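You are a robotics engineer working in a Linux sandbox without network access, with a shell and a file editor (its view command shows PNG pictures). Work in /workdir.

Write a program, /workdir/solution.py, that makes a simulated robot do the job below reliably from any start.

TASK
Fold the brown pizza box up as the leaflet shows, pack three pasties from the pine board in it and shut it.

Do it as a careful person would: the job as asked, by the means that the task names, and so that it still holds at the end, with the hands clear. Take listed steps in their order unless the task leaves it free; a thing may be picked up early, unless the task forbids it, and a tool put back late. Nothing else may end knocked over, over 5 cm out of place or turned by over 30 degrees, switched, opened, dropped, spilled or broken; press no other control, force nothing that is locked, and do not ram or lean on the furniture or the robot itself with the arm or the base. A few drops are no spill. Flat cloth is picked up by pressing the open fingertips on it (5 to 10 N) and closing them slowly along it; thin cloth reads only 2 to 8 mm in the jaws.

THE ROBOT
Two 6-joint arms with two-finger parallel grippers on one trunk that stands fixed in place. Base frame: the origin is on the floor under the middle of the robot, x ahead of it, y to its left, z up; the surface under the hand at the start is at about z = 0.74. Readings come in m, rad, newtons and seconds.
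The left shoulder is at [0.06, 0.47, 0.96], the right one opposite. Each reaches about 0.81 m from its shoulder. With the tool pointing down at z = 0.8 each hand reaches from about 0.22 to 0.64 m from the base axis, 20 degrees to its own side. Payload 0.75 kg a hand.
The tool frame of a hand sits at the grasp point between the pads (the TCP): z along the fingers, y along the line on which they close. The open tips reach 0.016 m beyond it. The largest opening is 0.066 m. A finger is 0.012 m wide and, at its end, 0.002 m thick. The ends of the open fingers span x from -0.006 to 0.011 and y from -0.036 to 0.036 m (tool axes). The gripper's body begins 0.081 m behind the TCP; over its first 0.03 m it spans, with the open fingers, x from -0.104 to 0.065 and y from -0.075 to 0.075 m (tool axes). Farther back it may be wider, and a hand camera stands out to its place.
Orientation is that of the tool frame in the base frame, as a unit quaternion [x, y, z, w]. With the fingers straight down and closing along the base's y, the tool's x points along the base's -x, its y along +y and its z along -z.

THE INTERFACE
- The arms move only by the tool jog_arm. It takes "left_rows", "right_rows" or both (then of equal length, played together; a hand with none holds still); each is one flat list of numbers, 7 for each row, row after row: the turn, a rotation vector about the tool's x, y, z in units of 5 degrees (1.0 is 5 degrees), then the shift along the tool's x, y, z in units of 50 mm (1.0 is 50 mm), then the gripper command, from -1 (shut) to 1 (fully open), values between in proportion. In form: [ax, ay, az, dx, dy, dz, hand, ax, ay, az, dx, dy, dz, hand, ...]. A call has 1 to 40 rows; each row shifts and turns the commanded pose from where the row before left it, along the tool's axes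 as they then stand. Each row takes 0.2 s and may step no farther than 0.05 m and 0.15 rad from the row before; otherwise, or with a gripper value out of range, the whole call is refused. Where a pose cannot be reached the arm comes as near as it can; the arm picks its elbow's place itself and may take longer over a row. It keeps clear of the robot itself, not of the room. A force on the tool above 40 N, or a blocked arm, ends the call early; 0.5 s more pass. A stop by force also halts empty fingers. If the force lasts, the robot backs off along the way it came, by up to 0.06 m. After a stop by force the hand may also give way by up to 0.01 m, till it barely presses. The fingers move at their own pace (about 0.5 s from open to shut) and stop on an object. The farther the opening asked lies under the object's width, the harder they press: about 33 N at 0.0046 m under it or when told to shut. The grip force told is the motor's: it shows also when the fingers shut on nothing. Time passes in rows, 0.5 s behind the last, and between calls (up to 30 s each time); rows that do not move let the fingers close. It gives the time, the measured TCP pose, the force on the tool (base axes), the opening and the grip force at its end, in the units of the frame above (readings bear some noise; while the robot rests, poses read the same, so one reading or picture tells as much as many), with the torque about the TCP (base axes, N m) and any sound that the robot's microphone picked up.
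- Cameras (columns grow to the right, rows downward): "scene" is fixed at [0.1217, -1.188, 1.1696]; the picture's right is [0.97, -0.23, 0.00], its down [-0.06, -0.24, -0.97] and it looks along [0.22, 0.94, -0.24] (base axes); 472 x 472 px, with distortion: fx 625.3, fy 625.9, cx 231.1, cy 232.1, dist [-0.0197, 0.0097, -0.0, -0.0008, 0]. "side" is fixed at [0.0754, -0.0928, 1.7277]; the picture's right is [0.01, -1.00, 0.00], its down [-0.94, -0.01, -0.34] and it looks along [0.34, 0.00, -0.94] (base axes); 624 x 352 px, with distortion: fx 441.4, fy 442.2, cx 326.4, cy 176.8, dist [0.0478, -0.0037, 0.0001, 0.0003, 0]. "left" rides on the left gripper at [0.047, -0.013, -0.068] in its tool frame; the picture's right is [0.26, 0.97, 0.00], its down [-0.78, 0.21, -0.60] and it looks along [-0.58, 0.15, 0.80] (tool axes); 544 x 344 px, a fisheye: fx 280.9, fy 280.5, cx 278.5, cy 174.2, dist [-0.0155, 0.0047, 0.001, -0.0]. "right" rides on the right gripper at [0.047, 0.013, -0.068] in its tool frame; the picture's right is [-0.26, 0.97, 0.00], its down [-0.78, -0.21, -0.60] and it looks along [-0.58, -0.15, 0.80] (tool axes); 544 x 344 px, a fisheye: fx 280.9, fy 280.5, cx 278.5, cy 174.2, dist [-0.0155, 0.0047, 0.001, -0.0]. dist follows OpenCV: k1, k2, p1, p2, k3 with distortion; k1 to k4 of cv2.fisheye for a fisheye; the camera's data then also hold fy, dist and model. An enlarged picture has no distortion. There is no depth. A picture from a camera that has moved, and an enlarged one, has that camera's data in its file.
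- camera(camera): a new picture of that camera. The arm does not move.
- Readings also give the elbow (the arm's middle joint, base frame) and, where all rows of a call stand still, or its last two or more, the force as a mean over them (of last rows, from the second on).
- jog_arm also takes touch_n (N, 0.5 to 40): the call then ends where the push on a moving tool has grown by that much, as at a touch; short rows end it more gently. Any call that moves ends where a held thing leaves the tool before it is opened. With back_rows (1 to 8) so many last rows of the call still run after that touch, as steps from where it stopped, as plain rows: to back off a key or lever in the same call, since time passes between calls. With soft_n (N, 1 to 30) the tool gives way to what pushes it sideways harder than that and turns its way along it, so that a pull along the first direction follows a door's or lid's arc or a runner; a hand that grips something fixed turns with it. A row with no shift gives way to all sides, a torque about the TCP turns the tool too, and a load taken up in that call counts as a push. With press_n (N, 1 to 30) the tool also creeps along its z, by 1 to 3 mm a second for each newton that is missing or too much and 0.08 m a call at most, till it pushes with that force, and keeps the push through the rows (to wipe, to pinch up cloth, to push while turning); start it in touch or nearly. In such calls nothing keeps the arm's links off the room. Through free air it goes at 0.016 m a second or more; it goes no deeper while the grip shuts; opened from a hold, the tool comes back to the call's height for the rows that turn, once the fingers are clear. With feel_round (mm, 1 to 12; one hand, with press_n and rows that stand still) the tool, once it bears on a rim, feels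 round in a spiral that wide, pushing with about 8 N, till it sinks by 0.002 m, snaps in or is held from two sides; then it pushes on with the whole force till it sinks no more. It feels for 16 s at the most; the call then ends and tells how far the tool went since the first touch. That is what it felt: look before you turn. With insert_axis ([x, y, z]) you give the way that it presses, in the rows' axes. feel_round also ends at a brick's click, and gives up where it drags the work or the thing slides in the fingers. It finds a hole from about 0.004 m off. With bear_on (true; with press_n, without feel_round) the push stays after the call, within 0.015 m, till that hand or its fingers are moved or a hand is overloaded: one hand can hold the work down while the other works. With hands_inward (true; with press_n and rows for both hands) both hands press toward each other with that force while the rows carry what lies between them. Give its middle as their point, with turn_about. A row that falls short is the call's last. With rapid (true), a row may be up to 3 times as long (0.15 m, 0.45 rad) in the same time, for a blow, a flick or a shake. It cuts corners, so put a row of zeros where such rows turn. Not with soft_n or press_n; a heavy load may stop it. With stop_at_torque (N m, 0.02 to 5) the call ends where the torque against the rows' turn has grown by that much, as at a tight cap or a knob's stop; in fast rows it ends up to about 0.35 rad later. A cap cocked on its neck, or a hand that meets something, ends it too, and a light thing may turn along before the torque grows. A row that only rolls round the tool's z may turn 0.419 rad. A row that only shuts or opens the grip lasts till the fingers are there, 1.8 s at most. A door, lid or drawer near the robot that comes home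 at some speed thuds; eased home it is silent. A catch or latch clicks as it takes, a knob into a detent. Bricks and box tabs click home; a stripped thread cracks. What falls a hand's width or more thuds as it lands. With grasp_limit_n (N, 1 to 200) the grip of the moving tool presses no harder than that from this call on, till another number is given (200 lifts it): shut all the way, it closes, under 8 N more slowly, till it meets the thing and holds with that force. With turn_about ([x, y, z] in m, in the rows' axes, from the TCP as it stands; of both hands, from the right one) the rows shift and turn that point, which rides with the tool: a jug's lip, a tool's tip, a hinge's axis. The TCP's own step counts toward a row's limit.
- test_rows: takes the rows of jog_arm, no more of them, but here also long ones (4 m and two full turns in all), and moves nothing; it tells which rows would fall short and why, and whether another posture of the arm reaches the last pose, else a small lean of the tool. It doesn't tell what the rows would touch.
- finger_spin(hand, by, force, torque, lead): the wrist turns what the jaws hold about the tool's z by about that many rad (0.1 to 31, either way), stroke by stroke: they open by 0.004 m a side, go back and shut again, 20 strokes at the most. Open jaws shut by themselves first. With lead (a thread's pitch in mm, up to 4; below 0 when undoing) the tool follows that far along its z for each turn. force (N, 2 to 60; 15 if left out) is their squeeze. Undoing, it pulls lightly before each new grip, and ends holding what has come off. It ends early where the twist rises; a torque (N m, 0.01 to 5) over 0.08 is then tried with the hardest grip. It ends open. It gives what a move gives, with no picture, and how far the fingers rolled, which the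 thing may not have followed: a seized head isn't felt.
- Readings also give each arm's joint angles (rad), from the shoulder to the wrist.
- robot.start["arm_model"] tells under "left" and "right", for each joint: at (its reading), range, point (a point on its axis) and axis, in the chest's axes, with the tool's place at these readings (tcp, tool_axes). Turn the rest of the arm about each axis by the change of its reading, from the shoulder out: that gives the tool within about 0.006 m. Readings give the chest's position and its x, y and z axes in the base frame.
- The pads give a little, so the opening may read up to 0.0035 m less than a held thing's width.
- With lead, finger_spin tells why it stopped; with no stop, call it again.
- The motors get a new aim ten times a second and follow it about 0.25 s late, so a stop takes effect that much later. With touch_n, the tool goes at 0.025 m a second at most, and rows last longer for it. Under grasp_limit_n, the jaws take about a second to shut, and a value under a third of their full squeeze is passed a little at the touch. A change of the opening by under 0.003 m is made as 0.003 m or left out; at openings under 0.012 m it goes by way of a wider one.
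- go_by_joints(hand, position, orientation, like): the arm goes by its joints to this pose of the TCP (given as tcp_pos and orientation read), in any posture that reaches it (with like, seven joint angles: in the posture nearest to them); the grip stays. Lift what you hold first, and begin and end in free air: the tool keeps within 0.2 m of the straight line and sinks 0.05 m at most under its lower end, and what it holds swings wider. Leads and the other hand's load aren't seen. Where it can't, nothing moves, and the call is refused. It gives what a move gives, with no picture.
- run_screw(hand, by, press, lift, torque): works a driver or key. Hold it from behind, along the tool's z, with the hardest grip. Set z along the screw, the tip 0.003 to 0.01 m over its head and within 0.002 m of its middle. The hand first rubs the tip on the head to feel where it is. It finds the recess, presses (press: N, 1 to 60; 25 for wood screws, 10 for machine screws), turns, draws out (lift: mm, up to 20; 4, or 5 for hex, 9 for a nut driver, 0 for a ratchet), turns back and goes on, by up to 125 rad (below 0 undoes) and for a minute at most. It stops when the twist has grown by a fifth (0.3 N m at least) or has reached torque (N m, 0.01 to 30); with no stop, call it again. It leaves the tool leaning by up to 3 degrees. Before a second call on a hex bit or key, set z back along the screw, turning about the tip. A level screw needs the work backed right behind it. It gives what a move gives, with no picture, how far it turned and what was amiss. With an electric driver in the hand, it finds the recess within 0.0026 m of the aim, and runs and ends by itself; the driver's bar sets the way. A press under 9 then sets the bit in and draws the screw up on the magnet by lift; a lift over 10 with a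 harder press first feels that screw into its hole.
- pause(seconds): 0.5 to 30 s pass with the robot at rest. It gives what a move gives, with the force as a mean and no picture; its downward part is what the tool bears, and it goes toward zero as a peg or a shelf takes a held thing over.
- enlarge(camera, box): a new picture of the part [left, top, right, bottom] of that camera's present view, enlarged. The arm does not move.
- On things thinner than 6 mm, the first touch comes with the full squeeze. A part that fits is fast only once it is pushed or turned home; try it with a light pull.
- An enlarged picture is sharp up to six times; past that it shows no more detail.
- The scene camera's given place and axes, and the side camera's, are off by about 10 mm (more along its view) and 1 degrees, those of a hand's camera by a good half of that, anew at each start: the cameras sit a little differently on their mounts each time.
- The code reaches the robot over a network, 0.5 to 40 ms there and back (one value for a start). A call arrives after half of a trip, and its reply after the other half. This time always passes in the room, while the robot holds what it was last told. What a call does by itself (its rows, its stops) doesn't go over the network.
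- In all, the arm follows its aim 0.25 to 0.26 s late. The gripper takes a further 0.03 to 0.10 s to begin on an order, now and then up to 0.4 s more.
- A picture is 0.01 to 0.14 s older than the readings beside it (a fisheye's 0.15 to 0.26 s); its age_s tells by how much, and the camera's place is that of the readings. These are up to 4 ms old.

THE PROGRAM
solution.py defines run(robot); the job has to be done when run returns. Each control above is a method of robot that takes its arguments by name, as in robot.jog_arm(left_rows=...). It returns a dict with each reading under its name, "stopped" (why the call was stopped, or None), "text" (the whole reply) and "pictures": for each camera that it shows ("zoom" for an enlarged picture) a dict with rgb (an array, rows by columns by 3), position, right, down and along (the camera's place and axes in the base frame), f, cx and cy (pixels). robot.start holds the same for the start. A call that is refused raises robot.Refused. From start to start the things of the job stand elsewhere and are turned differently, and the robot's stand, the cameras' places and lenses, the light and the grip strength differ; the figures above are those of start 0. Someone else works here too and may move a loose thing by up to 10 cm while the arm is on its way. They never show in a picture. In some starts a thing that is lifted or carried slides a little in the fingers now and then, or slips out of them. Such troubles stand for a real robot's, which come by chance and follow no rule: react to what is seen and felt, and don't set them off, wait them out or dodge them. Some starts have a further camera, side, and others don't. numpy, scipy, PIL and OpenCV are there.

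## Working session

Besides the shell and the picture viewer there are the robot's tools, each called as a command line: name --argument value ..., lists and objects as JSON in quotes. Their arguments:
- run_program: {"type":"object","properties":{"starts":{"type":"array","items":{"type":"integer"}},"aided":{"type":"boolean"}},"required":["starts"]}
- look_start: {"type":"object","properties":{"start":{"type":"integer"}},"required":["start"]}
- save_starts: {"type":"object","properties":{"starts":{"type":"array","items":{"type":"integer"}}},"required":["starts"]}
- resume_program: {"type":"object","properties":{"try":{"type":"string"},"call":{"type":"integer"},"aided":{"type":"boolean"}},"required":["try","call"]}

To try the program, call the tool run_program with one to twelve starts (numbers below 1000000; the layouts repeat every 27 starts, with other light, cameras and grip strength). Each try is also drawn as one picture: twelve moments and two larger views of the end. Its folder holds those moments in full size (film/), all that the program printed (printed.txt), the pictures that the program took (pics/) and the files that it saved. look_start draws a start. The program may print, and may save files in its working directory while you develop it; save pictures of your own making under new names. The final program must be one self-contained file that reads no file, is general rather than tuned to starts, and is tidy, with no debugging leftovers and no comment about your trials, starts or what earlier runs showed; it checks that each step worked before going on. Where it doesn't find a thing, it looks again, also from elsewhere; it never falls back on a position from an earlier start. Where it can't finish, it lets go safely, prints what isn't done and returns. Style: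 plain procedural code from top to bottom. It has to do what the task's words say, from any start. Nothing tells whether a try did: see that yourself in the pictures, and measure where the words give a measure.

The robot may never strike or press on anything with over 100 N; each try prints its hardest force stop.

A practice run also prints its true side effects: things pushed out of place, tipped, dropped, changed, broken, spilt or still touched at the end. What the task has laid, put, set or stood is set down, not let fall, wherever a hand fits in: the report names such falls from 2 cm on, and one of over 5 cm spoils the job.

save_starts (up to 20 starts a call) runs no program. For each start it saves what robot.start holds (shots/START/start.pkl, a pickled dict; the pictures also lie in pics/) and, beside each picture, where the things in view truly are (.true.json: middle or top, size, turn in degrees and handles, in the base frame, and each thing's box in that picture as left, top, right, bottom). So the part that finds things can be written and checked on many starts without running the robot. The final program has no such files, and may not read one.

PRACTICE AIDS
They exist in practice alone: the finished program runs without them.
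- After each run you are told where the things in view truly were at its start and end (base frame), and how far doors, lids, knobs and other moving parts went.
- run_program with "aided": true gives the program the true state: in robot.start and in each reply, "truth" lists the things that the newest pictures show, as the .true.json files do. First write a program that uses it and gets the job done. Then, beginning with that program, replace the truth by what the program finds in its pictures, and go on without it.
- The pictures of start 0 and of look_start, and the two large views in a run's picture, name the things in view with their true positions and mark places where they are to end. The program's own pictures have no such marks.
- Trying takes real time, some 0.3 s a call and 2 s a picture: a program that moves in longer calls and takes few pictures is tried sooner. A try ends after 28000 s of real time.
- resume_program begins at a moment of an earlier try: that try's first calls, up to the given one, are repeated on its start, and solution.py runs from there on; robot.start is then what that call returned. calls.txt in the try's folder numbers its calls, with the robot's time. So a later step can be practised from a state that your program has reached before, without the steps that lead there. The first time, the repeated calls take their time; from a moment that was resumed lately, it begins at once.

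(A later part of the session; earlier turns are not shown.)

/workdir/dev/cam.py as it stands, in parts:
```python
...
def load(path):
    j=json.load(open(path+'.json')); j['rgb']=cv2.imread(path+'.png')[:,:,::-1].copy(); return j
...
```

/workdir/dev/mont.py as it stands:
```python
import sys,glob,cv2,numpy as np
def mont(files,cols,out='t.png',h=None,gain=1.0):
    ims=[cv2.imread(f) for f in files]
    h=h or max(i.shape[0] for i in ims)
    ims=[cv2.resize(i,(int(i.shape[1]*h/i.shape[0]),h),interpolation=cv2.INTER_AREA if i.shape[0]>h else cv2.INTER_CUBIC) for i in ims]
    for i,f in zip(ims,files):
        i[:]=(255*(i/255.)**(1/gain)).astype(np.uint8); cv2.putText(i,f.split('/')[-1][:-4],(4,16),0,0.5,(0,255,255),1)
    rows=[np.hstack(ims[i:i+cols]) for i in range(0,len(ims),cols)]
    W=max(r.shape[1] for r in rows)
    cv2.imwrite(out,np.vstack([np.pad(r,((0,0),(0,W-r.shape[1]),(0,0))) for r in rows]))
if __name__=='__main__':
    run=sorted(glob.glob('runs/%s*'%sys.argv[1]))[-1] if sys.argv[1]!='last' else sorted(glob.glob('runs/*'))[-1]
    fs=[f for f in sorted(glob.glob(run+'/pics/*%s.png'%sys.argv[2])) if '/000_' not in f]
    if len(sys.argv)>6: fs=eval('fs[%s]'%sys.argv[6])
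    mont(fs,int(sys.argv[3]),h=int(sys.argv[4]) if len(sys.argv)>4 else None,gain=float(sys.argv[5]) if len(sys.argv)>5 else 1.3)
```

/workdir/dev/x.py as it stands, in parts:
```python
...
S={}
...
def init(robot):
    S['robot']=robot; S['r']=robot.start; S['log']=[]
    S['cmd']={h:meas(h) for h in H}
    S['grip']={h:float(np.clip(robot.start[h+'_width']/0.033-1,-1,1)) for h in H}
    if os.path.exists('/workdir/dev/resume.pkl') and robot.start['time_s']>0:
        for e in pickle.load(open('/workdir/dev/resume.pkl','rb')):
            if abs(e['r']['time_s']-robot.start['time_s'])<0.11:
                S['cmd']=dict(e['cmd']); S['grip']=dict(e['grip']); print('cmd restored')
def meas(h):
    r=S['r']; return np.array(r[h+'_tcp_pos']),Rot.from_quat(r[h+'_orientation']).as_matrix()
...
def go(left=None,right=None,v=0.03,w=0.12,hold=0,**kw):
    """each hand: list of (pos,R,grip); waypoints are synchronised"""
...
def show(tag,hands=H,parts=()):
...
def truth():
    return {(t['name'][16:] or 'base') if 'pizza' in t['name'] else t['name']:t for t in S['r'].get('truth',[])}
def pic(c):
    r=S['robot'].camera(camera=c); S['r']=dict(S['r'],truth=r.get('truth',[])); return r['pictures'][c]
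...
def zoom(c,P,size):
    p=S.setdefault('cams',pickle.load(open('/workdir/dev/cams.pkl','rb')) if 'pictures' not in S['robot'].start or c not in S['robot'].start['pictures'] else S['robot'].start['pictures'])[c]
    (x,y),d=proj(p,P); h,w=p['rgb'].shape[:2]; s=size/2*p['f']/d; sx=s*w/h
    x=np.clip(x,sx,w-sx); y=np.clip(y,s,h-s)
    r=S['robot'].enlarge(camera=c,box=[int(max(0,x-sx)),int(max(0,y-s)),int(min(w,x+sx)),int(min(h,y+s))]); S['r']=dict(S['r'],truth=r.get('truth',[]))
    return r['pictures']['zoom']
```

run_program --starts '[8]'

```text
start 8: the program ran to its end; ended at 9 s after 11 calls; force stops 0; side effects: none; picture: runs/006_start8/film.png
truly, at the start (base frame, m): brown pizza box middle [0.404, 0.031, 0.741], turned 1.0 degrees; pasty middle [0.43, -0.31, 0.764], turned -107.0 degrees; brown pizza box inside top [0.404, 0.033, 0.743], turned 1.0 degrees; pasty middle [0.508, -0.326, 0.764], turned -99.0 degrees; pasty middle [0.352, -0.294, 0.764], turned -96.0 degrees; brown pizza box left side middle [0.289, 0.029, 0.741], turned to 0.0 degrees (shut 90.0, open 0.0); brown pizza box left front ear middle [0.291, -0.093, 0.741], turned to -0.0 degrees (shut 90.0, open 0.0); brown pizza box left back ear middle [0.287, 0.149, 0.741], turned to 0.0 degrees (shut 90.0, open 0.0); pine board middle [0.43, -0.31, 0.746], turned -102.0 degrees; brown pizza box front wall middle [0.406, -0.09, 0.741], turned to -0.0 degrees (shut 90.0, open 0.0); brown pizza box back wall middle [0.402, 0.152, 0.741], turned to -0.0 degrees (shut 90.0, open 0.0); brown pizza box wall top middle [0.407, -0.117, 0.741], turned to -0.0 degrees (shut 90.0, open 0.0); brown pizza box inner wall middle [0.407, -0.144, 0.741], turned to 0.0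 degrees (shut 90.0, open 0.0); brown pizza box right side middle [0.52, 0.033, 0.741], turned to 0.0 degrees (shut 90.0, open 0.0); brown pizza box left lid wing middle [0.294, 0.269, 0.741], turned to 0.0 degrees (shut 90.0, open 0.0); brown pizza box right front ear middle [0.522, -0.089, 0.741], turned to -0.0 degrees (shut 90.0, open 0.0)
truly, at the end (base frame, m): brown pizza box middle [0.404, 0.031, 0.741], turned 1.0 degrees; pasty middle [0.43, -0.31, 0.764], turned -107.0 degrees; brown pizza box inside top [0.404, 0.033, 0.743], turned 1.0 degrees; pasty middle [0.508, -0.326, 0.764], turned -99.0 degrees; pasty middle [0.352, -0.294, 0.764], turned -96.0 degrees; pine board middle [0.43, -0.31, 0.746], turned -102.0 degrees; brown pizza box lid flap middle [0.398, 0.378, 0.741], turned to 0.0 degrees (shut 90.0, open 0.0); brown pizza box left lid wing middle [0.294, 0.269, 0.741], turned to 0.0 degrees (shut 90.0, open 0.0); brown pizza box lid middle [0.4, 0.267, 0.741], turned to 0.0 degrees (shut 90.0, open 0.0); brown pizza box inner wall middle [0.407, -0.144, 0.741], turned to 0.0 degrees (shut 90.0, open 0.0); brown pizza box left back ear middle [0.287, 0.149, 0.741], turned to 0.0 degrees (shut 90.0, open 0.0); brown pizza box right lid wing middle [0.506, 0.272, 0.741], turned to 0.0 degrees (shut 90.0, open 0.0); brown pizza box wall top middle [0.407, -0.117, 0.741], turned to -0.0 degrees (shut 90.0, open 0.0); brown pizza box back wall middle [0.402, 0.152, 0.741], turned to -0.0 degrees (shut 90.0, open 0.0); brown pizza box front wall middle [0.406, -0.09, 0.741], turned to -0.0 degrees (shut 90.0, open 0.0); brown pizza box left front ear middle [0.291, -0.093, 0.741], turned to -0.0 degrees (shut 90.0, open 0.0)
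truly, parts that move: brown pizza box left side turns from 90 (shut) to 0 (open) degrees: 0 at the start, 0 to 0 on the way, 0 at the end; brown pizza box left front ear turns from 90 (shut) to 0 (open) degrees: -0 at the start, -0 to -0 on the way, -0 at the end; brown pizza box left back ear turns from 90 (shut) to 0 (open) degrees: 0 at the start, 0 to 0 on the way, 0 at the end; brown pizza box front wall turns from 90 (shut) to 0 (open) degrees: -0 at the start, -0 to -0 on the way, -0 at the end; brown pizza box back wall turns from 90 (shut) to 0 (open) degrees: -0 at the start, -0 to -0 on the way, -0 at the end; brown pizza box wall top turns from 90 (shut) to 0 (open) degrees: -0 at the start, -0 to -0 on the way, -0 at the end; brown pizza box inner wall turns from 90 (shut) to 0 (open) degrees: 0 at the start, 0 to 0 on the way, 0 at the end; brown pizza box right side turns from 90 (shut) to 0 (open) degrees: 0 at the start, 0 to 0 on the way, 0 at the end
a t=3.4 | l p[ 290  390 1039] e[ 0.5 -0.3 -0.9] a0.8 F[3.7, -2.3, 1.0] w65.9 | r p[ 361 -421  989] e[ 1.4 -1.  -1.3] a0.5 F[5.2, 0.6, 2.3] w65.9
b t=7.2 | l p[ 290  390 1039] e[-0.2  0.1 -1.3] a0.7 F[3.7, -1.0, 1.0] w65.9 | r p[ 361 -419  989] e[ 1.   0.7 -0.9] a0.3 F[5.1, 1.1, 0.4] w65.9
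c t=9.2 | l p[ 290  390 1039] e[-0.4  0.1 -1.4] a0.7 F[3.6, -1.2, -0.1] w65.9 | r p[ 361 -420  989] e[ 0.9  0.5 -0.9] a0.2 F[2.8, -0.1, 0.0] w0.0
```

```bash
cd /workdir; python3 dev/mont.py last zoom 3 600 1.9
```

```text
(no output)
```

View /workdir/t.png

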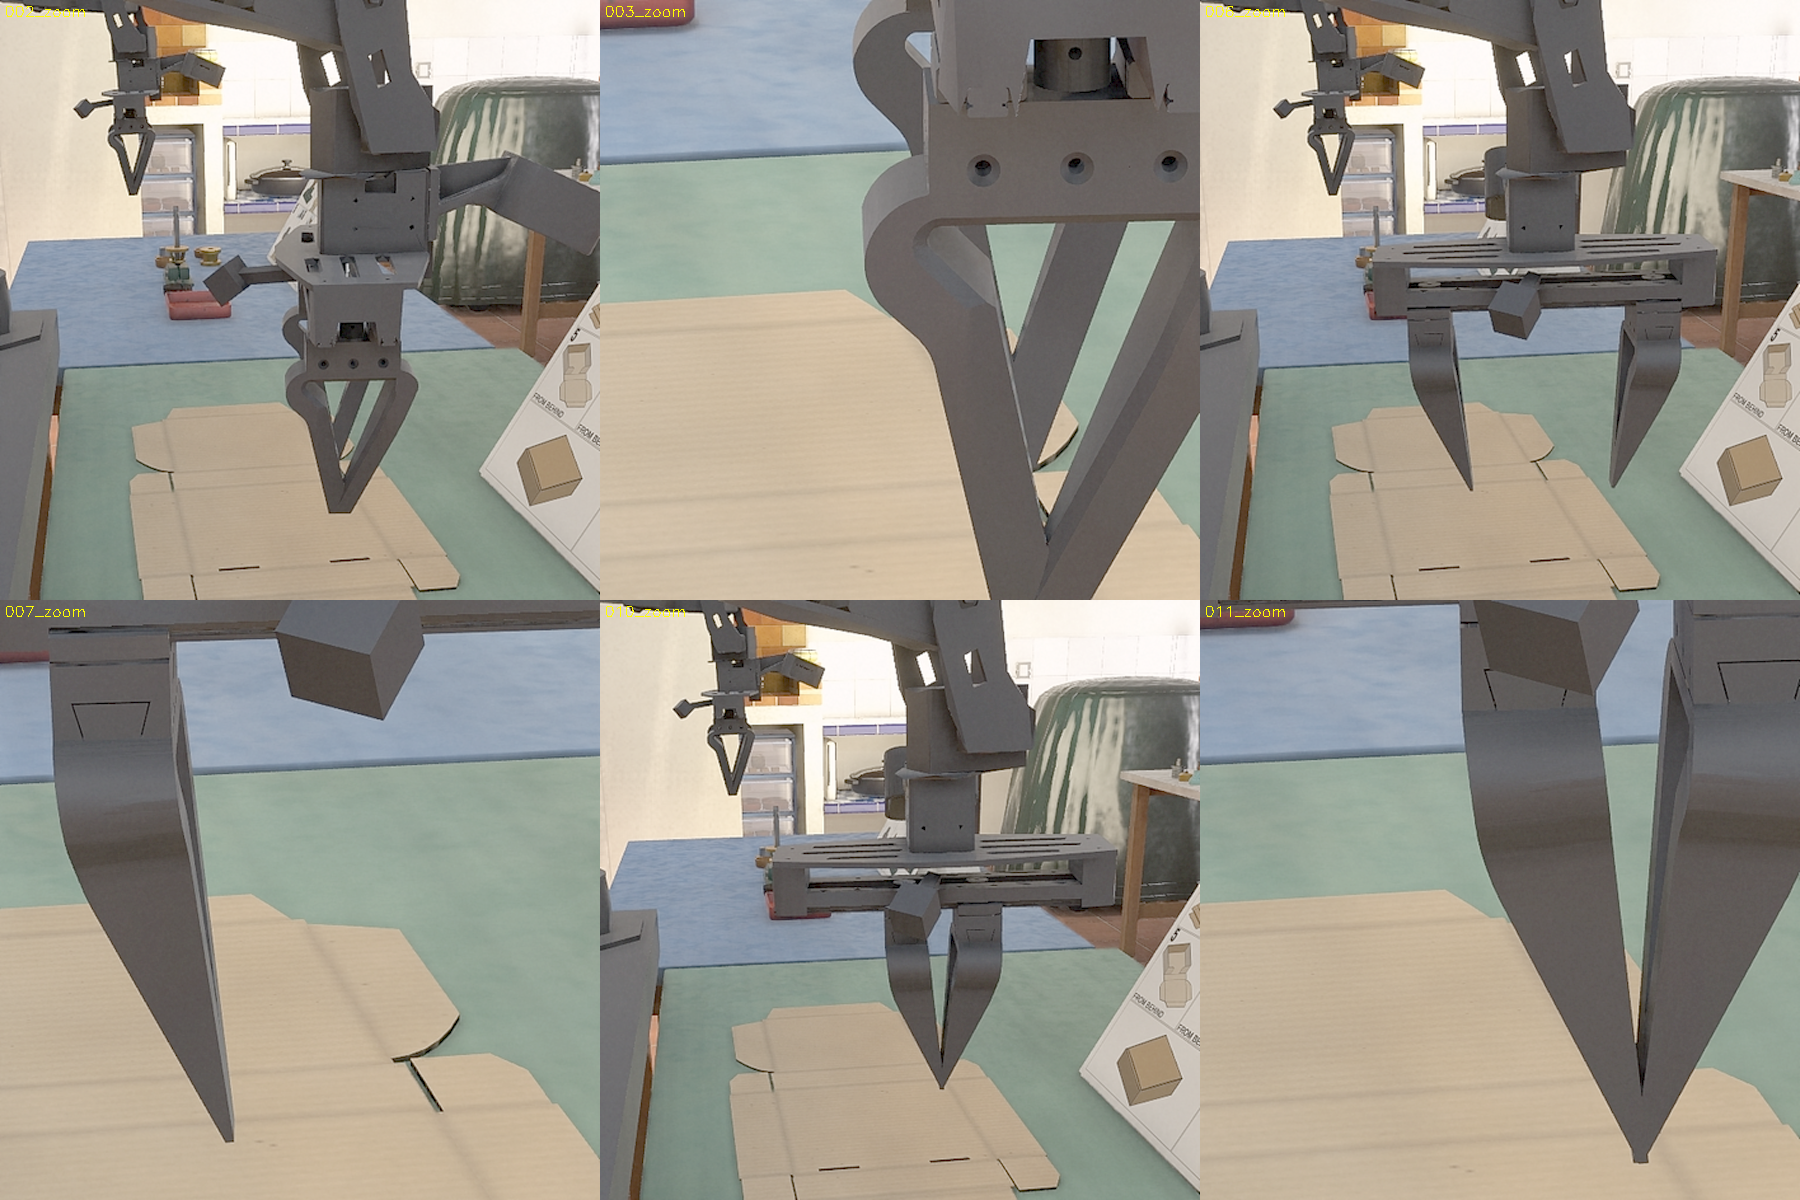

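```bash
cd /workdir; cat >> dev/x.py <<'E'
def Rz(a): return Rot.from_euler('z',a,degrees=True).as_matrix()
def Rx(a): return Rot.from_euler('x',a,degrees=True).as_matrix()
def Ry(a): return Rot.from_euler('y',a,degrees=True).as_matrix()
DOWN=np.diag([-1.,1,-1])
def setbox(x,y,yaw): S['box']=(np.array([x,y,0.74]),Rz(yaw))
def B(u,v,z): return S['box'][0]+S['box'][1]@np.array([u,v,z])/1000
def wp(p,Rb,w,f=0):
    """waypoint: fingertip f (-1,0,1 along tool y) at box point p (mm), opening w (mm)"""
    R=S['box'][1]@Rb
    return (B(*p)-R@np.array([0.0025,f*w/2000,0.016]),R,w/33-1)
def tip(h,f=0):
    p,R=meas(h); return np.round(S['box'][1].T@(p+R@np.array([0.0025,f*S['r'][h+'_width']/2,0.016])-S['box'][0])*1000,1)
E
cat > solution.py <<'E'
exec(open('/workdir/dev/x.py').read())
def run(robot):
    init(robot); setbox(0.404,0.031,1)
    RL=Rx(-25)@DOWN
    R0=Rx(15)@Rz(-90)@DOWN      # tool y = +u
    RR=Ry(-8)@R0
    go(left=[wp((0,70,150),RL,0),wp((0,70,30),RL,0)],right=[wp((-150,-150,200),RR,66,-1),wp((-150,-40,100),RR,66,-1),wp((-150,-40,30),RR,66,-1)]); show('a')
    for z in (10,3,-3,-9):
        go(left=[wp((0,70,z),RL,0)],right=[wp((-150,-40,max(z,-3)),RR,66,-1)],v=0.01); show('down'); print(tip('left'),tip('right',-1))
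    pic('right'); zoom('scene',B(-100,-40,20),0.2)
    P=('left side','left front ear','base')
    for u,z in ((-142,-3),(-134,-3),(-133,6),(-131,14),(-126,24),(-112,32),(-98,32),(-88,30)):
        go(right=[wp((u,-40,z),RR,66,-1)],v=0.005); show(f'{u},{z}',['right'],P); print(tip('right',-1))
        if z in(6,24): zoom('scene',B(-100,-40,20),0.2)
    pic('right')
    for u in (-88,-78,-68):
        go(right=[wp((u,-40,30),RR,66,-1)],v=0.01); show(f'push {u}',['right'],P)
        go(right=[wp((-135,-40,30),RR,66,-1)],v=0.01); show(f'back',['right'],P)
    zoom('scene',B(-100,-40,20),0.2)
    S['r']=robot.pause(seconds=10); show('wait',['right'],P)
E
```

```text
(no output)
```

run_program --starts '[8]' --aided true

```text
start 8: the program ran to its end; ended at 37 s after 26 calls; force stops 0; side effects: oven box is still touched; picture: runs/007_start8/film.png
truly, at the start (base frame, m): brown pizza box middle [0.404, 0.031, 0.741], turned 1.0 degrees; pasty middle [0.43, -0.31, 0.764], turned -107.0 degrees; brown pizza box inside top [0.404, 0.033, 0.743], turned 1.0 degrees; pasty middle [0.508, -0.326, 0.764], turned -99.0 degrees; pasty middle [0.352, -0.294, 0.764], turned -96.0 degrees; brown pizza box left side middle [0.289, 0.029, 0.741], turned to 0.0 degrees (shut 90.0, open 0.0); brown pizza box left front ear middle [0.291, -0.093, 0.741], turned to -0.0 degrees (shut 90.0, open 0.0); brown pizza box left back ear middle [0.287, 0.149, 0.741], turned to 0.0 degrees (shut 90.0, open 0.0); pine board middle [0.43, -0.31, 0.746], turned -102.0 degrees; brown pizza box front wall middle [0.406, -0.09, 0.741], turned to -0.0 degrees (shut 90.0, open 0.0); brown pizza box back wall middle [0.402, 0.152, 0.741], turned to -0.0 degrees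 (shut 90.0, open 0.0); brown pizza box wall top middle [0.407, -0.117, 0.741], turned to -0.0 degrees (shut 90.0, open 0.0); brown pizza box inner wall middle [0.407, -0.144, 0.741], turned to 0.0 degrees (shut 90.0, open 0.0); brown pizza box right side middle [0.52, 0.033, 0.741], turned to 0.0 degrees (shut 90.0, open 0.0); brown pizza box left lid wing middle [0.294, 0.269, 0.741], turned to 0.0 degrees (shut 90.0, open 0.0); brown pizza box right front ear middle [0.522, -0.089, 0.741], turned to -0.0 degrees (shut 90.0, open 0.0)
truly, at the end (base frame, m): brown pizza box middle [0.409, 0.026, 0.741], turned 1.0 degrees; pasty middle [0.43, -0.31, 0.764], turned -107.0 degrees; brown pizza box inside top [0.409, 0.028, 0.743], turned 1.0 degrees; pasty middle [0.508, -0.326, 0.764], turned -99.0 degrees; pasty middle [0.352, -0.294, 0.764], turned -96.0 degrees; brown pizza box back wall middle [0.406, 0.147, 0.741], turned to 0.1 degrees (shut 90.0, open 0.0); brown pizza box left side middle [0.293, 0.024, 0.742], turned to 0.4 degrees (shut 90.0, open 0.0); brown pizza box left front ear middle [0.296, -0.098, 0.742], turned to -0.0 degrees (shut 90.0, open 0.0); brown pizza box left back ear middle [0.291, 0.144, 0.742], turned to 0.1 degrees (shut 90.0, open 0.0); brown pizza box right back ear middle [0.522, 0.149, 0.742], turned to 0.1 degrees (shut 90.0, open 0.0); brown pizza box right side middle [0.524, 0.029, 0.742], turned to 0.1 degrees (shut 90.0, open 0.0); brown pizza box front wall middle [0.411, -0.094, 0.742], turned to 0.1 degrees (shut 90.0, open 0.0); brown pizza box wall top middle [0.412, -0.122, 0.742], turned to -0.0 degrees (shut 90.0, open 0.0); brown pizza box lid middle [0.404, 0.263, 0.742], turned to -0.1 degrees (shut 90.0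, open 0.0); brown pizza box inner wall middle [0.412, -0.149, 0.742], turned to -0.0 degrees (shut 90.0, open 0.0); brown pizza box left lid wing middle [0.298, 0.264, 0.742], turned to -0.0 degrees (shut 90.0, open 0.0)
truly, parts that move: brown pizza box left side turns from 90 (shut) to 0 (open) degrees: 0 at the start, 0 to 0.4 on the way, 0.4 at the end; brown pizza box left front ear turns from 90 (shut) to 0 (open) degrees: -0 at the start, -0 to -0 on the way, -0 at the end; brown pizza box left back ear turns from 90 (shut) to 0 (open) degrees: 0 at the start, 0 to 0.1 on the way, 0.1 at the end; brown pizza box front wall turns from 90 (shut) to 0 (open) degrees: -0 at the start, -0 to 0.1 on the way, 0.1 at the end; brown pizza box back wall turns from 90 (shut) to 0 (open) degrees: -0 at the start, -0 to 0.1 on the way, 0.1 at the end; brown pizza box wall top turns from 90 (shut) to 0 (open) degrees: -0 at the start, -0 to -0 on the way, -0 at the end; brown pizza box inner wall turns from 90 (shut) to 0 (open) degrees: 0 at the start, 0 to 0 on the way, -0 at the end; brown pizza box right side turns from 90 (shut) to 0 (open) degrees: 0 at the start, 0 to 0.1 on the way, 0.1 at the end
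7] a1.3 F[-8.9, -14.7, 17.9] w65.9 | left side=0.1 | left front ear=-0.0 | base[0.407, 0.028, 0.741] 1.0 tilt0
[-146.7  -41.9    1.5]
-134,-3 t=9.9 | r p[291 -16 761] e[-10.7   1.4   5. ] a2.0 F[-11.0, -14.7, 19.7] w65.9 | left side=0.1 | left front ear=-0.0 | base[0.407, 0.028, 0.741] 1.0 tilt0
[-144.8  -39.7    1.8]
-133,6 t=10.8 | r p[302 -21 761] e[-0.1 -3.9 -4.2] a0.7 F[-2.7, -2.8, 1.4] w65.9 | left side=0.1 | left front ear=0.0 | base[0.407, 0.028, 0.741] 1.0 tilt0
[-133.1  -44.     1.7]
-131,14 t=11.8 | r p[303 -24 762] e[ -1.8  -6.3 -11.8] a1.6 F[-2.2, -2.4, -2.2] w65.9 | left side=0.2 | left front ear=0.0 | base[0.407, 0.028, 0.741] 1.0 tilt0
[-133.   -46.8    2.3]
-126,24 t=12.9 | r p[309 -26 768] e[ -0.4  -9.1 -15.3] a2.0 F[0.3, 0.1, -4.2] w65.9 | left side=0.4 | left front ear=0.0 | base[0.408, 0.028, 0.741] 1.0 tilt0
[-126.7  -49.6    8.8]
-112,32 t=14.3 | r p[323 -24 777] e[ -0.3  -7.3 -14. ] a1.9 F[-0.4, -1.3, -3.8] w65.9 | left side=0.4 | left front ear=0.0 | base[0.408, 0.027, 0.741] 1.0 tilt0
[-112.6  -47.8   18.1]
-98,32 t=15.4 | r p[338 -22 787] e[ 0.6 -4.9 -4.6] a1.0 F[-3.9, -5.1, 0.5] w65.9 | left side=0.4 | left front ear=0.0 | base[0.408, 0.027, 0.741] 1.0 tilt0
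[-97.4 -45.1  27.3]
-88,30 t=16.6 | r p[348 -21 788] e[ 0.6 -4.  -1.4] a0.7 F[-4.5, -7.0, 1.6] w65.9 | left side=0.4 | left front ear=0.0 | base[0.408, 0.027, 0.741] 1.0 tilt0
[-87.4 -44.2  28.5]
push -88 t=17.4 | r p[348 -20 788] e[ 0.6 -3.9 -1.4] a0.7 F[-4.2, -6.2, 0.6] w65.9 | left side=0.4 | left front ear=0.0 | base[0.408, 0.027, 0.741] 1.0 tilt0
back t=18.9 | r p[302 -22 777] e[  2.1  -5.1 -12. ] a1.5 F[4.6, 6.9, -3.5] w65.9 | left side=0.4 | left front ear=0.0 | base[0.408, 0.027, 0.741] 1.0 tilt0
push -78 t=20.6 | r p[359 -21 787] e[ 1.4 -4.4 -2.4] a0.8 F[-4.5, -6.5, 1.6] w65.9 | left side=0.4 | left front ear=0.0 | base[0.408, 0.027, 0.741] 1.0 tilt0
back t=22.4 | r p[303 -22 777] e[  2.2  -4.9 -11.9] a1.5 F[3.4, 7.6, -3.3] w65.9 | left side=0.4 | left front ear=0.0 | base[0.408, 0.027, 0.741] 1.0 tilt0
push -68 t=24.3 | r p[369 -20 789] e[ 1.6 -3.5 -0.7] a0.7 F[-4.8, -5.9, 1.7] w65.9 | left side=0.4 | left front ear=0.0 | base[0.408, 0.027, 0.741] 1.0 tilt0
back t=26.3 | r p[303 -22 777] e[  2.4  -4.6 -12.2] a1.5 F[4.4, 7.3, -4.1] w65.9 | left side=0.4 | left front ear=0.0 | base[0.408, 0.027, 0.741] 1.0 tilt0
wait t=36.8 | r p[302 -23 778] e[  2.1  -5.2 -10.9] a1.4 F[3.0, 3.6, -2.6] w65.9 | left side=0.4 | left front ear=-0.0 | base[0.409, 0.026, 0.741] 1.0 tilt0
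```

```bash
cd /workdir; cat $(ls -d runs/* | tail -1)/printed.txt | head -20; python3 dev/mont.py last "" 3 400 1.5
```

```text
a t=4.8 | l p[406 104 791] e[ 0.8 -3.6  6.1] a0.7 F[-0.1, -1.1, 2.4] w0.0 | r p[289 -20 791] e[ 3.3 -1.9  1.8] a0.5 F[0.8, 1.4, 3.1] w65.9
down t=5.7 | l p[406 104 770] e[ 0.4 -3.4  5.1] a0.6 F[-0.6, 0.6, 2.4] w0.0 | r p[289 -19 770] e[ 3.2 -1.6  1.1] a0.5 F[-1.0, 0.6, 2.6] w65.9
[ 0.5 66.5 15.2] [-146.7  -41.7   10.9]
down t=6.5 | l p[404 104 762] e[-0.7 -3.3  4.7] a0.5 F[-0.8, 1.2, 3.1] w0.0 | r p[289 -19 764] e[ 3.2 -1.7  1.3] a0.5 F[0.2, -0.4, 2.3] w65.9
[-0.7 66.6  7.8] [-146.7  -41.9    4.1]
down t=7.2 | l p[405 104 759] e[-0.5 -3.7  7.9] a0.7 F[-3.0, 4.6, 8.6] w0.0 | r p[289 -20 761] e[ 3.3 -2.   5.1] a0.7 F[-2.6, -5.5, 11.7] w65.9
[-0.5 66.1  5. ] [-146.6  -42.2    1.8]
down t=7.9 | l p[407 102 759] e[ 1.4 -5.8 13.5] a1.3 F[-8.0, 8.1, 17.5] w0.0 | r p[289 -20 761] e[ 3.5 -2.   5.1] a0.7 F[-1.7, -6.3, 13.7] w65.9
[ 1.4 63.9  4.6] [-146.4  -42.3    1.8]
-142,-3 t=8.9 | r p[289 -19 761] e[-4.7 -1.2  4.7] a1.3 F[-8.9, -14.7, 17.9] w65.9 | left side=0.1 | left front ear=-0.0 | base[0.407, 0.028, 0.741] 1.0 tilt0
[-146.7  -41.9    1.5]
-134,-3 t=9.9 | r p[291 -16 761] e[-10.7   1.4   5. ] a2.0 F[-11.0, -14.7, 19.7] w65.9 | left side=0.1 | left front ear=-0.0 | base[0.407, 0.028, 0.741] 1.0 tilt0
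[-144.8  -39.7    1.8]
-133,6 t=10.8 | r p[302 -21 761] e[-0.1 -3.9 -4.2] a0.7 F[-2.7, -2.8, 1.4] w65.9 | left side=0.1 | left front ear=0.0 | base[0.407, 0.028, 0.741] 1.0 tilt0
[-133.1  -44.     1.7]
-131,14 t=11.8 | r p[303 -24 762] e[ -1.8  -6.3 -11.8] a1.6 F[-2.2, -2.4, -2.2] w65.9 | left side=0.2 | left front ear=0.0 | base[0.407, 0.028, 0.741] 1.0 tilt0
[-133.   -46.8    2.3]
-126,24 t=12.9 | r p[309 -26 768] e[ -0.4  -9.1 -15.3] a2.0 F[0.3, 0.1, -4.2] w65.9 | left side=0.4 | left front ear=0.0 | base[0.408, 0.028, 0.741] 1.0 tilt0
[-126.7  -49.6    8.8]
-112,32 t=14.3 | r p[323 -24 777] e[ -0.3  -7.3 -14. ] a1.9 F[-0.4, -1.3, -3.8] w65.9 | left side=0.4 | left front ear=0.0 | base[0.408, 0.027, 0.741] 1.0 tilt0
```

View /workdir/t.png

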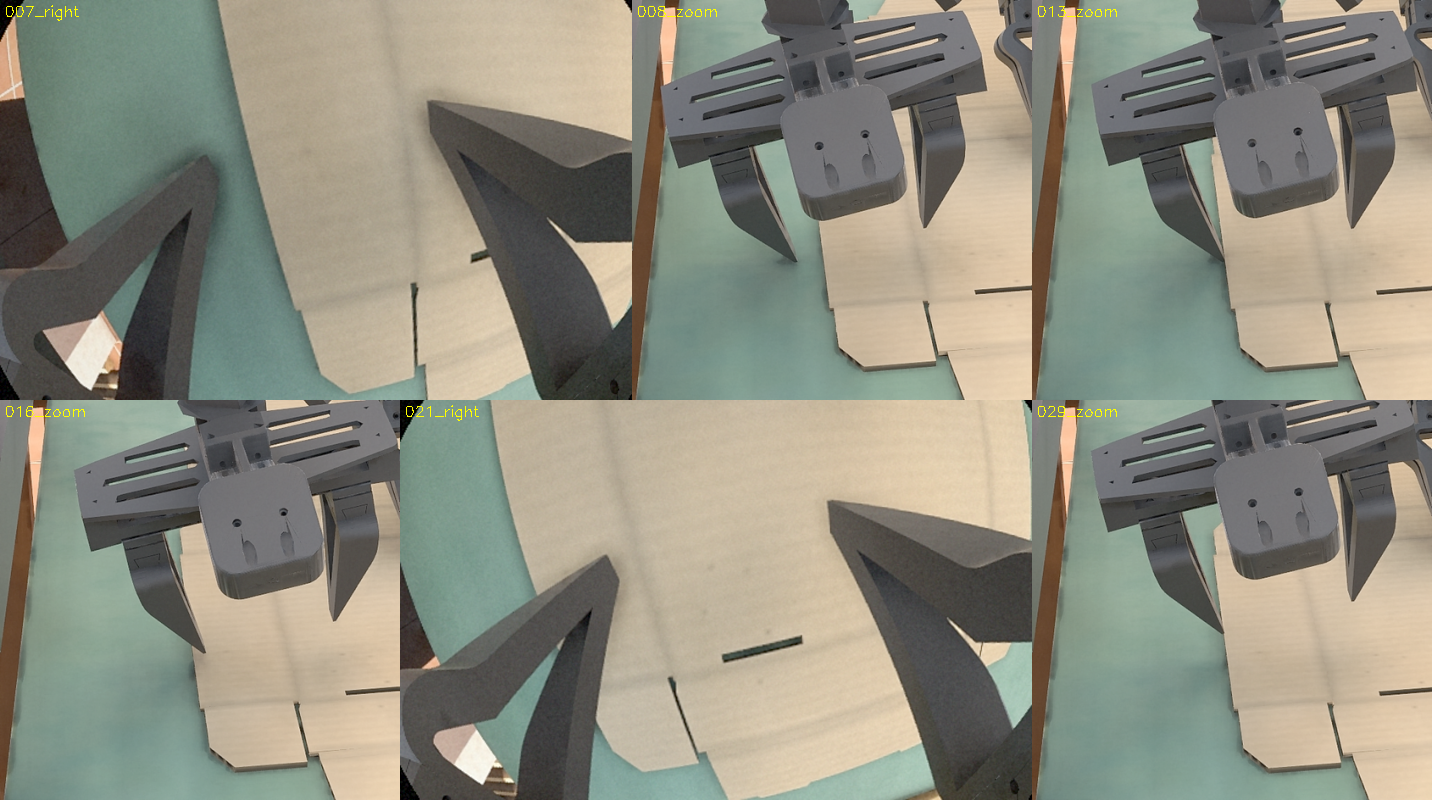

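```bash
cd /workdir; cat > dev/kin.py <<'E'
import numpy as np, pickle
from scipy.spatial.transform import Rotation as Rot
J6=[0,1,3,4,5,6]
ARM={}
def load_arm(start):
    for h,m in start['arm_model'].items():
        ax=np.array(m['axis'])[J6]; ax/=np.linalg.norm(ax,axis=1)[:,None]
        U,_,Vt=np.linalg.svd(np.array(m['tool_axes']).T)
        c=np.array([0,0,0.96])
        ARM[h]=dict(at=np.array(m['at'])[J6],lim=np.array(m['range'])[J6],pt=np.array(m['point'])[J6]+c,ax=ax,p=np.array(m['tcp'])+c,R=U@Vt)
def rod(a,t):
    K=np.array([[0,-a[2],a[1]],[a[2],0,-a[0]],[-a[1],a[0],0]]); return np.eye(3)+np.sin(t)*K+(1-np.cos(t))*K@K
def fk(h,q,full=False):
    A=ARM[h]; R=np.eye(3); t=np.zeros(3); ax=[]; pt=[]
    for i in range(6):
        ax.append(R@A['ax'][i]); pt.append(R@A['pt'][i]+t)
        Ri=rod(A['ax'][i],q[i]-A['at'][i]); t=t+R@(A['pt'][i]-Ri@A['pt'][i]); R=R@Ri
    p=R@A['p']+t; ax=np.array(ax); pt=np.array(pt)
    J=np.vstack([np.cross(ax,p-pt).T,ax.T])
    return (p,R@A['R'],J,pt) if full else (p,R@A['R'],J)
def ik(h,p,R,q):
    q=np.array(q,float)
    for i in range(60):
        p0,R0,J=fk(h,q); e=np.r_[p-p0,Rot.from_matrix(R@R0.T).as_rotvec()]
        if np.abs(e).max()<1e-6: break
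        d=np.linalg.solve(J.T@J+1e-6*np.eye(6),J.T@e); q=q+d*min(1,0.3/np.abs(d).max())
    return q,np.abs(e).max()
E
python3 - <<'E'
import sys; sys.path.insert(0,'dev')
from kin import *
np.set_printoptions(linewidth=200,suppress=True,precision=2)
load_arm(pickle.load(open('shots/8/start.pkl','rb')))
L=pickle.load(open('runs/007_start8/log.pkl','rb'))
for h in ('right','left'):
  D=[];T=[]
  for e in L:
    r=e['r']; q=np.array(r[h+'_joint angles'])[J6]; p,R,J=fk(h,q)
    qm,_=ik(h,np.array(r[h+'_tcp_pos']),Rot.from_quat(r[h+'_orientation']).as_matrix(),q)
    qc,err=ik(h,*e['cmd'][h],q)
    tau=-J.T@np.r_[r[h+'_force'],r[h+'_moment']]
    D.append(qc-q);T.append(tau)
    if h=='right': print(r['time_s'],np.round((p-r[h+'_tcp_pos'])*1000,1),q,np.round((qc-q)*1000),tau)
  D=np.array(D);T=np.array(T)
  print([np.polyfit(D[:,i],T[:,i],1) for i in range(6)])
E
```

```text
4.8 [-0.3  0.5  0.7] [ 1.1   0.59  1.68 -0.01  0.57  2.65] [ 3.  6. -1. 15. -3. -7.] [0.02 1.71 1.38 0.02 0.36 0.02]
5.7 [-0.5 -0.1 -0.5] [ 1.1   0.64  1.68 -0.01  0.53  2.65] [ 3.  1.  0. 15. -4. -7.] [-0.55  1.2   0.63 -0.17  0.04 -0.05]
6.5 [-0.2  0.5  0.7] [ 1.1   0.65  1.68 -0.01  0.51  2.65] [ 3.  4.  0. 15. -3. -7.] [ 0.21  0.94  0.36  0.01 -0.09 -0.03]
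7.2 [-0.6  0.2  0. ] [ 1.1   0.66  1.68 -0.01  0.51  2.65] [  3.  12.  -0.  15. -14.  -5.] [-0.08  4.28  0.35 -0.11 -0.91  0.06]
7.9 [0.4 0.  0.1] [ 1.1   0.66  1.68 -0.02  0.51  2.64] [  5.  12.  -0.  17. -12.  -3.] [ 0.52  5.21  0.76 -0.04 -0.87  0.04]
8.9 [-0.1  0.   0.4] [ 1.1   0.66  1.67 -0.01  0.52  2.62] [-11.  18. -12.  16. -11.  -0.] [-1.01  5.32 -2.24 -0.23 -2.58  0.2 ]
9.9 [-0.6 -0.4 -0.5] [1.1  0.67 1.65 0.01 0.53 2.6 ] [-23.  18. -14.  13. -13.   0.] [-1.98  5.99 -2.18 -0.45 -2.78  0.2 ]
10.8 [-0.4 -0.  -0.2] [1.07 0.68 1.65 0.01 0.53 2.6 ] [  0.  -4.  -9.  13.   3. -11.] [-0.52  0.1  -0.97 -0.15 -0.51 -0.02]
11.8 [0.  0.1 0.1] [1.07 0.68 1.64 0.01 0.56 2.6 ] [ -1. -19.  -7.  17.   0. -12.] [-0.37 -1.6  -1.71 -0.12 -0.58 -0.03]
12.9 [-0.   0.5  0.5] [1.06 0.67 1.63 0.01 0.59 2.59] [  4. -24.  -8.  17.  -0. -10.] [ 0.09 -1.96 -0.94  0.04 -0.04  0.02]
14.3 [-0.1  0.1  0.5] [1.03 0.67 1.59 0.02 0.62 2.55] [  3. -22.  -7.  16.  -0. -10.] [ 0.16 -2.07 -1.46  0.08 -0.32  0.01]
15.4 [-0.3  0.2 -0.2] [1.01 0.67 1.55 0.03 0.64 2.52] [  2.  -4.  -9.  16.   1. -10.] [-0.37 -0.72 -2.11 -0.01 -1.08  0.05]
16.6 [ 0.3 -0.4 -0.1] [0.99 0.68 1.52 0.04 0.65 2.5 ] [  2.   3. -10.  16.  -1. -10.] [-0.04 -0.45 -2.46  0.1  -1.38  0.06]
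17.4 [0.7 0.1 0.5] [0.99 0.68 1.52 0.04 0.65 2.5 ] [  2.   3.  -8.  16.  -1. -10.] [-0.14 -0.82 -2.43  0.08 -1.25  0.06]
18.9 [0.4 0.1 0.3] [1.07 0.64 1.64 0.   0.59 2.61] [  6. -25.   5.  14.  -4.  -5.] [ 0.41 -0.43  2.06  0.02  1.25 -0.04]
20.6 [ 0.4 -0.4  0.3] [0.97 0.7  1.49 0.05 0.67 2.48] [  4.   2. -10.  16.   1.  -9.] [-0.1  -0.4  -2.3   0.09 -1.32  0.05]
22.4 [ 0.2 -0.2  0.2] [1.07 0.64 1.64 0.   0.59 2.61] [  6. -25.   5.  14.  -5.  -5.] [-0.29 -0.3   2.15 -0.14  1.28 -0.05]
24.3 [ 0.2 -0.2  0. ] [0.96 0.71 1.45 0.06 0.69 2.45] [ 3.  2. -5. 14. -3. -8.] [-0.35 -0.25 -2.09 -0.01 -1.24  0.02]
26.3 [0.4 0.2 0.3] [1.07 0.64 1.63 0.   0.59 2.61] [  6. -27.   8.  14.  -5.  -5.] [ 0.24 -0.65  2.02 -0.02  1.3  -0.05]
[array([73.74, -0.3 ]), array([128.85,   1.26]), array([253.81,   0.49]), array([46.01, -0.75]), array([64.01, -0.32]), array([10.8,  0.1])]
[array([-28.85,  -0.24]), array([351.35,  -2.04]), array([200.53,  -0.36]), array([34.48,  0.07]), array([153.42,   0.13]), array([10.13,  0.07])]
```

```bash
cd /workdir; cat > solution.py <<'E'
exec(open('/workdir/dev/x.py').read())
def run(robot):
    init(robot); setbox(0.404,0.031,1)
    RL=Rx(-25)@DOWN
    R0=Rx(15)@Rz(-90)@DOWN      # tool y = +u
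    RR=Ry(-8)@R0
    go(left=[wp((0,70,150),RL,0),wp((0,70,30),RL,0)],right=[wp((-145,-150,200),RR,66,-1),wp((-145,-40,100),RR,66,-1),wp((-145,-40,30),RR,66,-1)])
    go(left=[wp((0,70,-5),RL,0)],right=[wp((-145,-40,-1),RR,66,-1)],v=0.006); show('down')
    P=('left side','base')
    def sh(t): 
        r=S['r']; T=truth(); print(t,tip('right',-1),r['right_force'],T['left side']['now'],T['base']['centre'],T['base']['yaw'],T['base']['tilt'])
    for u,z in ((-130,-1),(-118,0),(-118,12),(-117,22),(-114,32),(-106,38),(-92,40),(-84,36)):
        go(right=[wp((u,-40,z),RR,66,-1)],v=0.005); sh(f'{u},{z}')
        if z in(0,22,38): zoom('scene',B(-100,-40,20),0.2)
    pic('right')
    for u in (-84,-74,-64):
        go(right=[wp((u,-40,30),RR,66,-1)],v=0.01); sh(f'push {u}')
        go(right=[wp((-125,-40,36),RR,66,-1)],v=0.01); sh(f'back')
    zoom('scene',B(-100,-40,20),0.2)
    S['r']=robot.pause(seconds=10); sh('wait')
E
```

```text
(no output)
```

run_program --starts '[8]' --aided true

```text
start 8: the program ran to its end; ended at 36 s after 22 calls; force stops 0; side effects: oven box is still touched; picture: runs/008_start8/film.png
truly, at the start (base frame, m): brown pizza box middle [0.404, 0.031, 0.741], turned 1.0 degrees; pasty middle [0.43, -0.31, 0.764], turned -107.0 degrees; brown pizza box inside top [0.404, 0.033, 0.743], turned 1.0 degrees; pasty middle [0.508, -0.326, 0.764], turned -99.0 degrees; pasty middle [0.352, -0.294, 0.764], turned -96.0 degrees; brown pizza box left side middle [0.289, 0.029, 0.741], turned to 0.0 degrees (shut 90.0, open 0.0); brown pizza box left front ear middle [0.291, -0.093, 0.741], turned to -0.0 degrees (shut 90.0, open 0.0); brown pizza box left back ear middle [0.287, 0.149, 0.741], turned to 0.0 degrees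 (shut 90.0, open 0.0); pine board middle [0.43, -0.31, 0.746], turned -102.0 degrees; brown pizza box front wall middle [0.406, -0.09, 0.741], turned to -0.0 degrees (shut 90.0, open 0.0); brown pizza box back wall middle [0.402, 0.152, 0.741], turned to -0.0 degrees (shut 90.0, open 0.0); brown pizza box wall top middle [0.407, -0.117, 0.741], turned to -0.0 degrees (shut 90.0, open 0.0); brown pizza box inner wall middle [0.407, -0.144, 0.741], turned to 0.0 degrees (shut 90.0, open 0.0); brown pizza box right side middle [0.52, 0.033, 0.741], turned to 0.0 degrees (shut 90.0, open 0.0); brown pizza box left lid wing middle [0.294, 0.269, 0.741], turned to 0.0 degrees (shut 90.0, open 0.0); brown pizza box right front ear middle [0.522, -0.089, 0.741], turned to -0.0 degrees (shut 90.0, open 0.0)
truly, at the end (base frame, m): brown pizza box middle [0.413, 0.03, 0.741], turned 4.0 degrees; pasty middle [0.43, -0.31, 0.764], turned -107.0 degrees; brown pizza box inside top [0.413, 0.032, 0.743], turned 4.0 degrees; pasty middle [0.508, -0.326, 0.764], turned -99.0 degrees; pasty middle [0.352, -0.294, 0.764], turned -96.0 degrees; brown pizza box back wall middle [0.404, 0.151, 0.741], turned to 0.0 degrees (shut 90.0, open 0.0); brown pizza box left side middle [0.297, 0.021, 0.742], turned to 0.5 degrees (shut 90.0, open 0.0); brown pizza box left front ear middle [0.307, -0.101, 0.742], turned to 0.0 degrees (shut 90.0, open 0.0); brown pizza box right back ear middle [0.519, 0.159, 0.742], turned to 0.1 degrees (shut 90.0, open 0.0); brown pizza box left back ear middle [0.288, 0.141, 0.742], turned to 0.1 degrees (shut 90.0, open 0.0); brown pizza box right side middle [0.528, 0.039, 0.742], turned to 0.0 degrees (shut 90.0, open 0.0); brown pizza box front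 wall middle [0.422, -0.09, 0.742], turned to 0.0 degrees (shut 90.0, open 0.0); brown pizza box wall top middle [0.424, -0.118, 0.742], turned to -0.0 degrees (shut 90.0, open 0.0); brown pizza box lid middle [0.395, 0.266, 0.742], turned to -0.0 degrees (shut 90.0, open 0.0); brown pizza box inner wall middle [0.426, -0.144, 0.742], turned to -0.0 degrees (shut 90.0, open 0.0); brown pizza box right lid wing middle [0.5, 0.277, 0.742], turned to 0.0 degrees (shut 90.0, open 0.0)
truly, parts that move: brown pizza box left side turns from 90 (shut) to 0 (open) degrees: 0 at the start, 0 to 0.9 on the way, 0.5 at the end; brown pizza box left front ear turns from 90 (shut) to 0 (open) degrees: -0 at the start, -0 to -0 on the way, 0 at the end; brown pizza box left back ear turns from 90 (shut) to 0 (open) degrees: 0 at the start, 0 to 0.1 on the way, 0.1 at the end; brown pizza box front wall turns from 90 (shut) to 0 (open) degrees: -0 at the start, -0 to -0 on the way, 0 at the end; brown pizza box back wall turns from 90 (shut) to 0 (open) degrees: -0 at the start, -0 to -0 on the way, 0 at the end; brown pizza box wall top turns from 90 (shut) to 0 (open) degrees: -0 at the start, -0 to -0 on the way, -0 at the end; brown pizza box inner wall turns from 90 (shut) to 0 (open) degrees: 0 at the start, 0 to 0 on the way, -0 at the end; brown pizza box right side turns from 90 (shut) to 0 (open) degrees: 0 at the start, 0 to 0 on the way, 0 at the end
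down t=6.5 | l p[406 104 759] e[ 1.1 -3.7  9.7] a0.9 F[-4.6, 5.1, 11.4] w0.0 | r p[293 -19 761] e[ 2.9 -1.3  3.1] a0.7 F[-0.9, -2.5, 7.8] w65.9
-130,-1 [-139.9  -39.8    1.8] [-8.4, -11.4, 13.0] 0.0 [0.405, 0.03, 0.741] 1.0 0
-118,0 [-134.2  -37.     1.8] [-10.2, -9.1, 10.3] 0.0 [0.406, 0.03, 0.741] 1.0 0
-118,12 [-126.7  -43.3    2.1] [-3.5, -1.8, -2.4] 0.2 [0.412, 0.03, 0.741] 4.0 0
-117,22 [-125.3  -46.8    4.8] [-2.6, -0.1, -5.2] 0.9 [0.413, 0.03, 0.741] 4.0 0
-114,32 [-115.3  -49.4   15.6] [0.3, 0.3, -4.2] 0.5 [0.413, 0.03, 0.741] 4.0 0
-106,38 [-106.6  -48.2   22.4] [0.0, -0.9, -4.1] 0.5 [0.413, 0.03, 0.741] 4.0 0
-92,40 [-91.5 -45.6  32.6] [-3.3, -3.6, -1.4] 0.5 [0.413, 0.03, 0.741] 4.0 0
-84,36 [-82.8 -45.   33.6] [-4.9, -6.4, 0.4] 0.5 [0.413, 0.03, 0.741] 4.0 0
push -84 [-83.2 -45.2  27.1] [-4.2, -5.4, 2.1] 0.5 [0.413, 0.03, 0.741] 4.0 0
back [-121.7  -45.6   24. ] [5.1, 8.2, -4.3] 0.5 [0.413, 0.03, 0.741] 4.0 0
push -74 [-72.6 -45.2  28.1] [-4.5, -6.0, 1.8] 0.5 [0.413, 0.03, 0.741] 4.0 0
back [-122.8  -45.1   23.3] [4.4, 7.4, -3.8] 0.5 [0.413, 0.03, 0.741] 4.0 0
push -64 [-62.4 -45.1  28. ] [-4.3, -5.7, 1.6] 0.5 [0.413, 0.03, 0.741] 4.0 0
back [-122.3  -45.5   23.9] [4.6, 7.2, -3.4] 0.5 [0.413, 0.03, 0.741] 4.0 0
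wait [-122.6  -46.    25. ] [2.8, 3.8, -2.3] 0.5 [0.413, 0.03, 0.741] 4.0 0
```

```bash
cd /workdir; python3 dev/mont.py last "" 3 400 1.5
```

```text
(no output)
```

View /workdir/t.png

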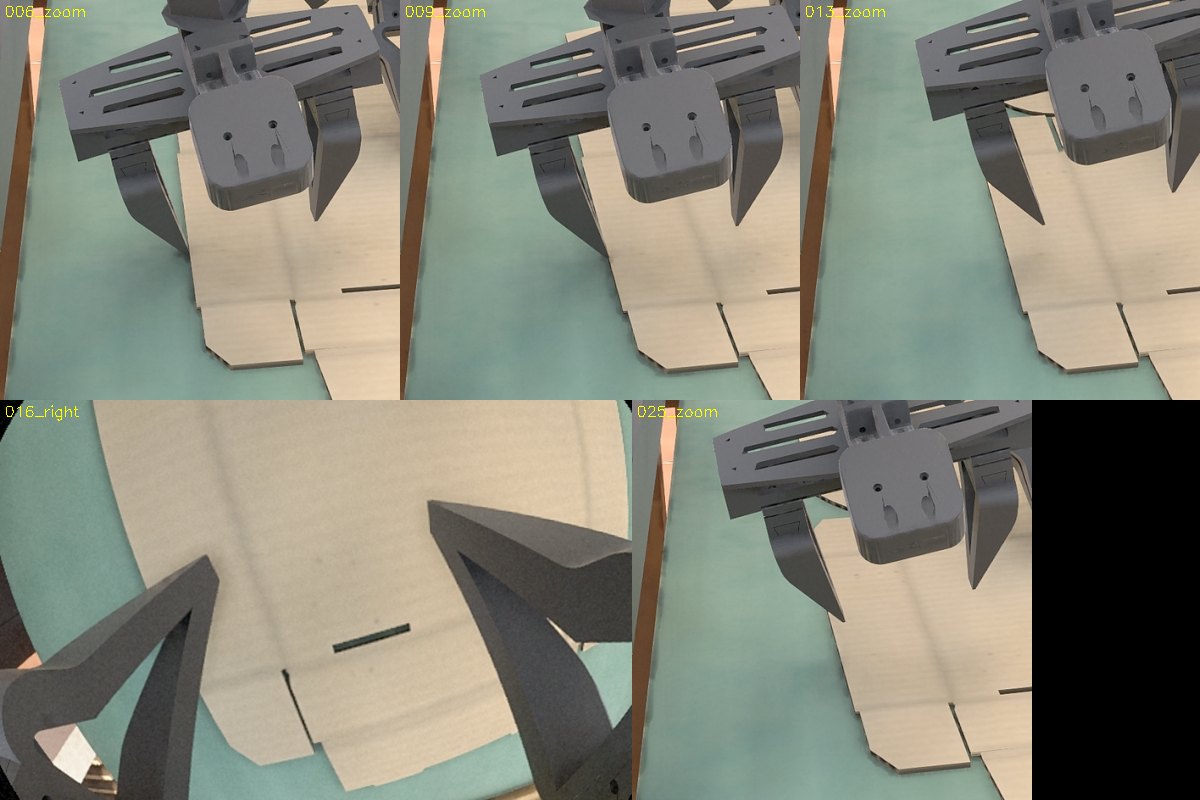

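```bash
cd /workdir; cat > solution.py <<'E'
exec(open('/workdir/dev/x.py').read())
def run(robot):
    init(robot); setbox(0.404,0.031,1)
    RL=Rx(-28)@DOWN
    R0=Rx(15)@Rz(-90)@DOWN      # tool y = +u
    def sh(t): 
        r=S['r']; T=truth(); print(t,tip('right',-1),r['right_force'],T['left side']['now'],T['base']['centre'],T['base']['yaw'],T['base']['tilt'])
    RR=Ry(-8)@R0
    go(left=[wp((40,20,150),RL,0),wp((40,-25,30),RL,0)],right=[wp((-145,-150,200),RR,66,-1),wp((-145,-30,100),RR,66,-1),wp((-145,-30,30),RR,66,-1)])
    go(left=[wp((40,-25,-9),RL,0)],v=0.006); show('down',['left'])
    for tilt in (8,20,32):
        RR=Ry(-tilt)@R0
        go(right=[wp((-143,-30,30),RR,66,-1)],v=0.02)
        go(right=[wp((-143,-30,0),RR,66,-1)],v=0.006); sh('down')
        for u,z in ((-112,0),(-110,10),(-110,16),(-108,22),(-104,32),(-98,40)):
            go(right=[wp((u,-30,z),RR,66,-1)],v=0.005); sh(f'{u},{z}')
            if z in(16,32): pic('right')
        if truth()['left side']['now']>10: break
    for u,z in ((-92,40),(-84,36)):
        go(right=[wp((u,-30,z),RR,66,-1)],v=0.005); sh(f'{u},{z}')
    for u in (-80,-70):
        go(right=[wp((u,-30,30),RR,66,-1)],v=0.01); sh(f'push {u}')
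        go(right=[wp((-125,-30,36),RR,66,-1)],v=0.01); sh(f'back')
    pic('right')
E
```

```text
(no output)
```

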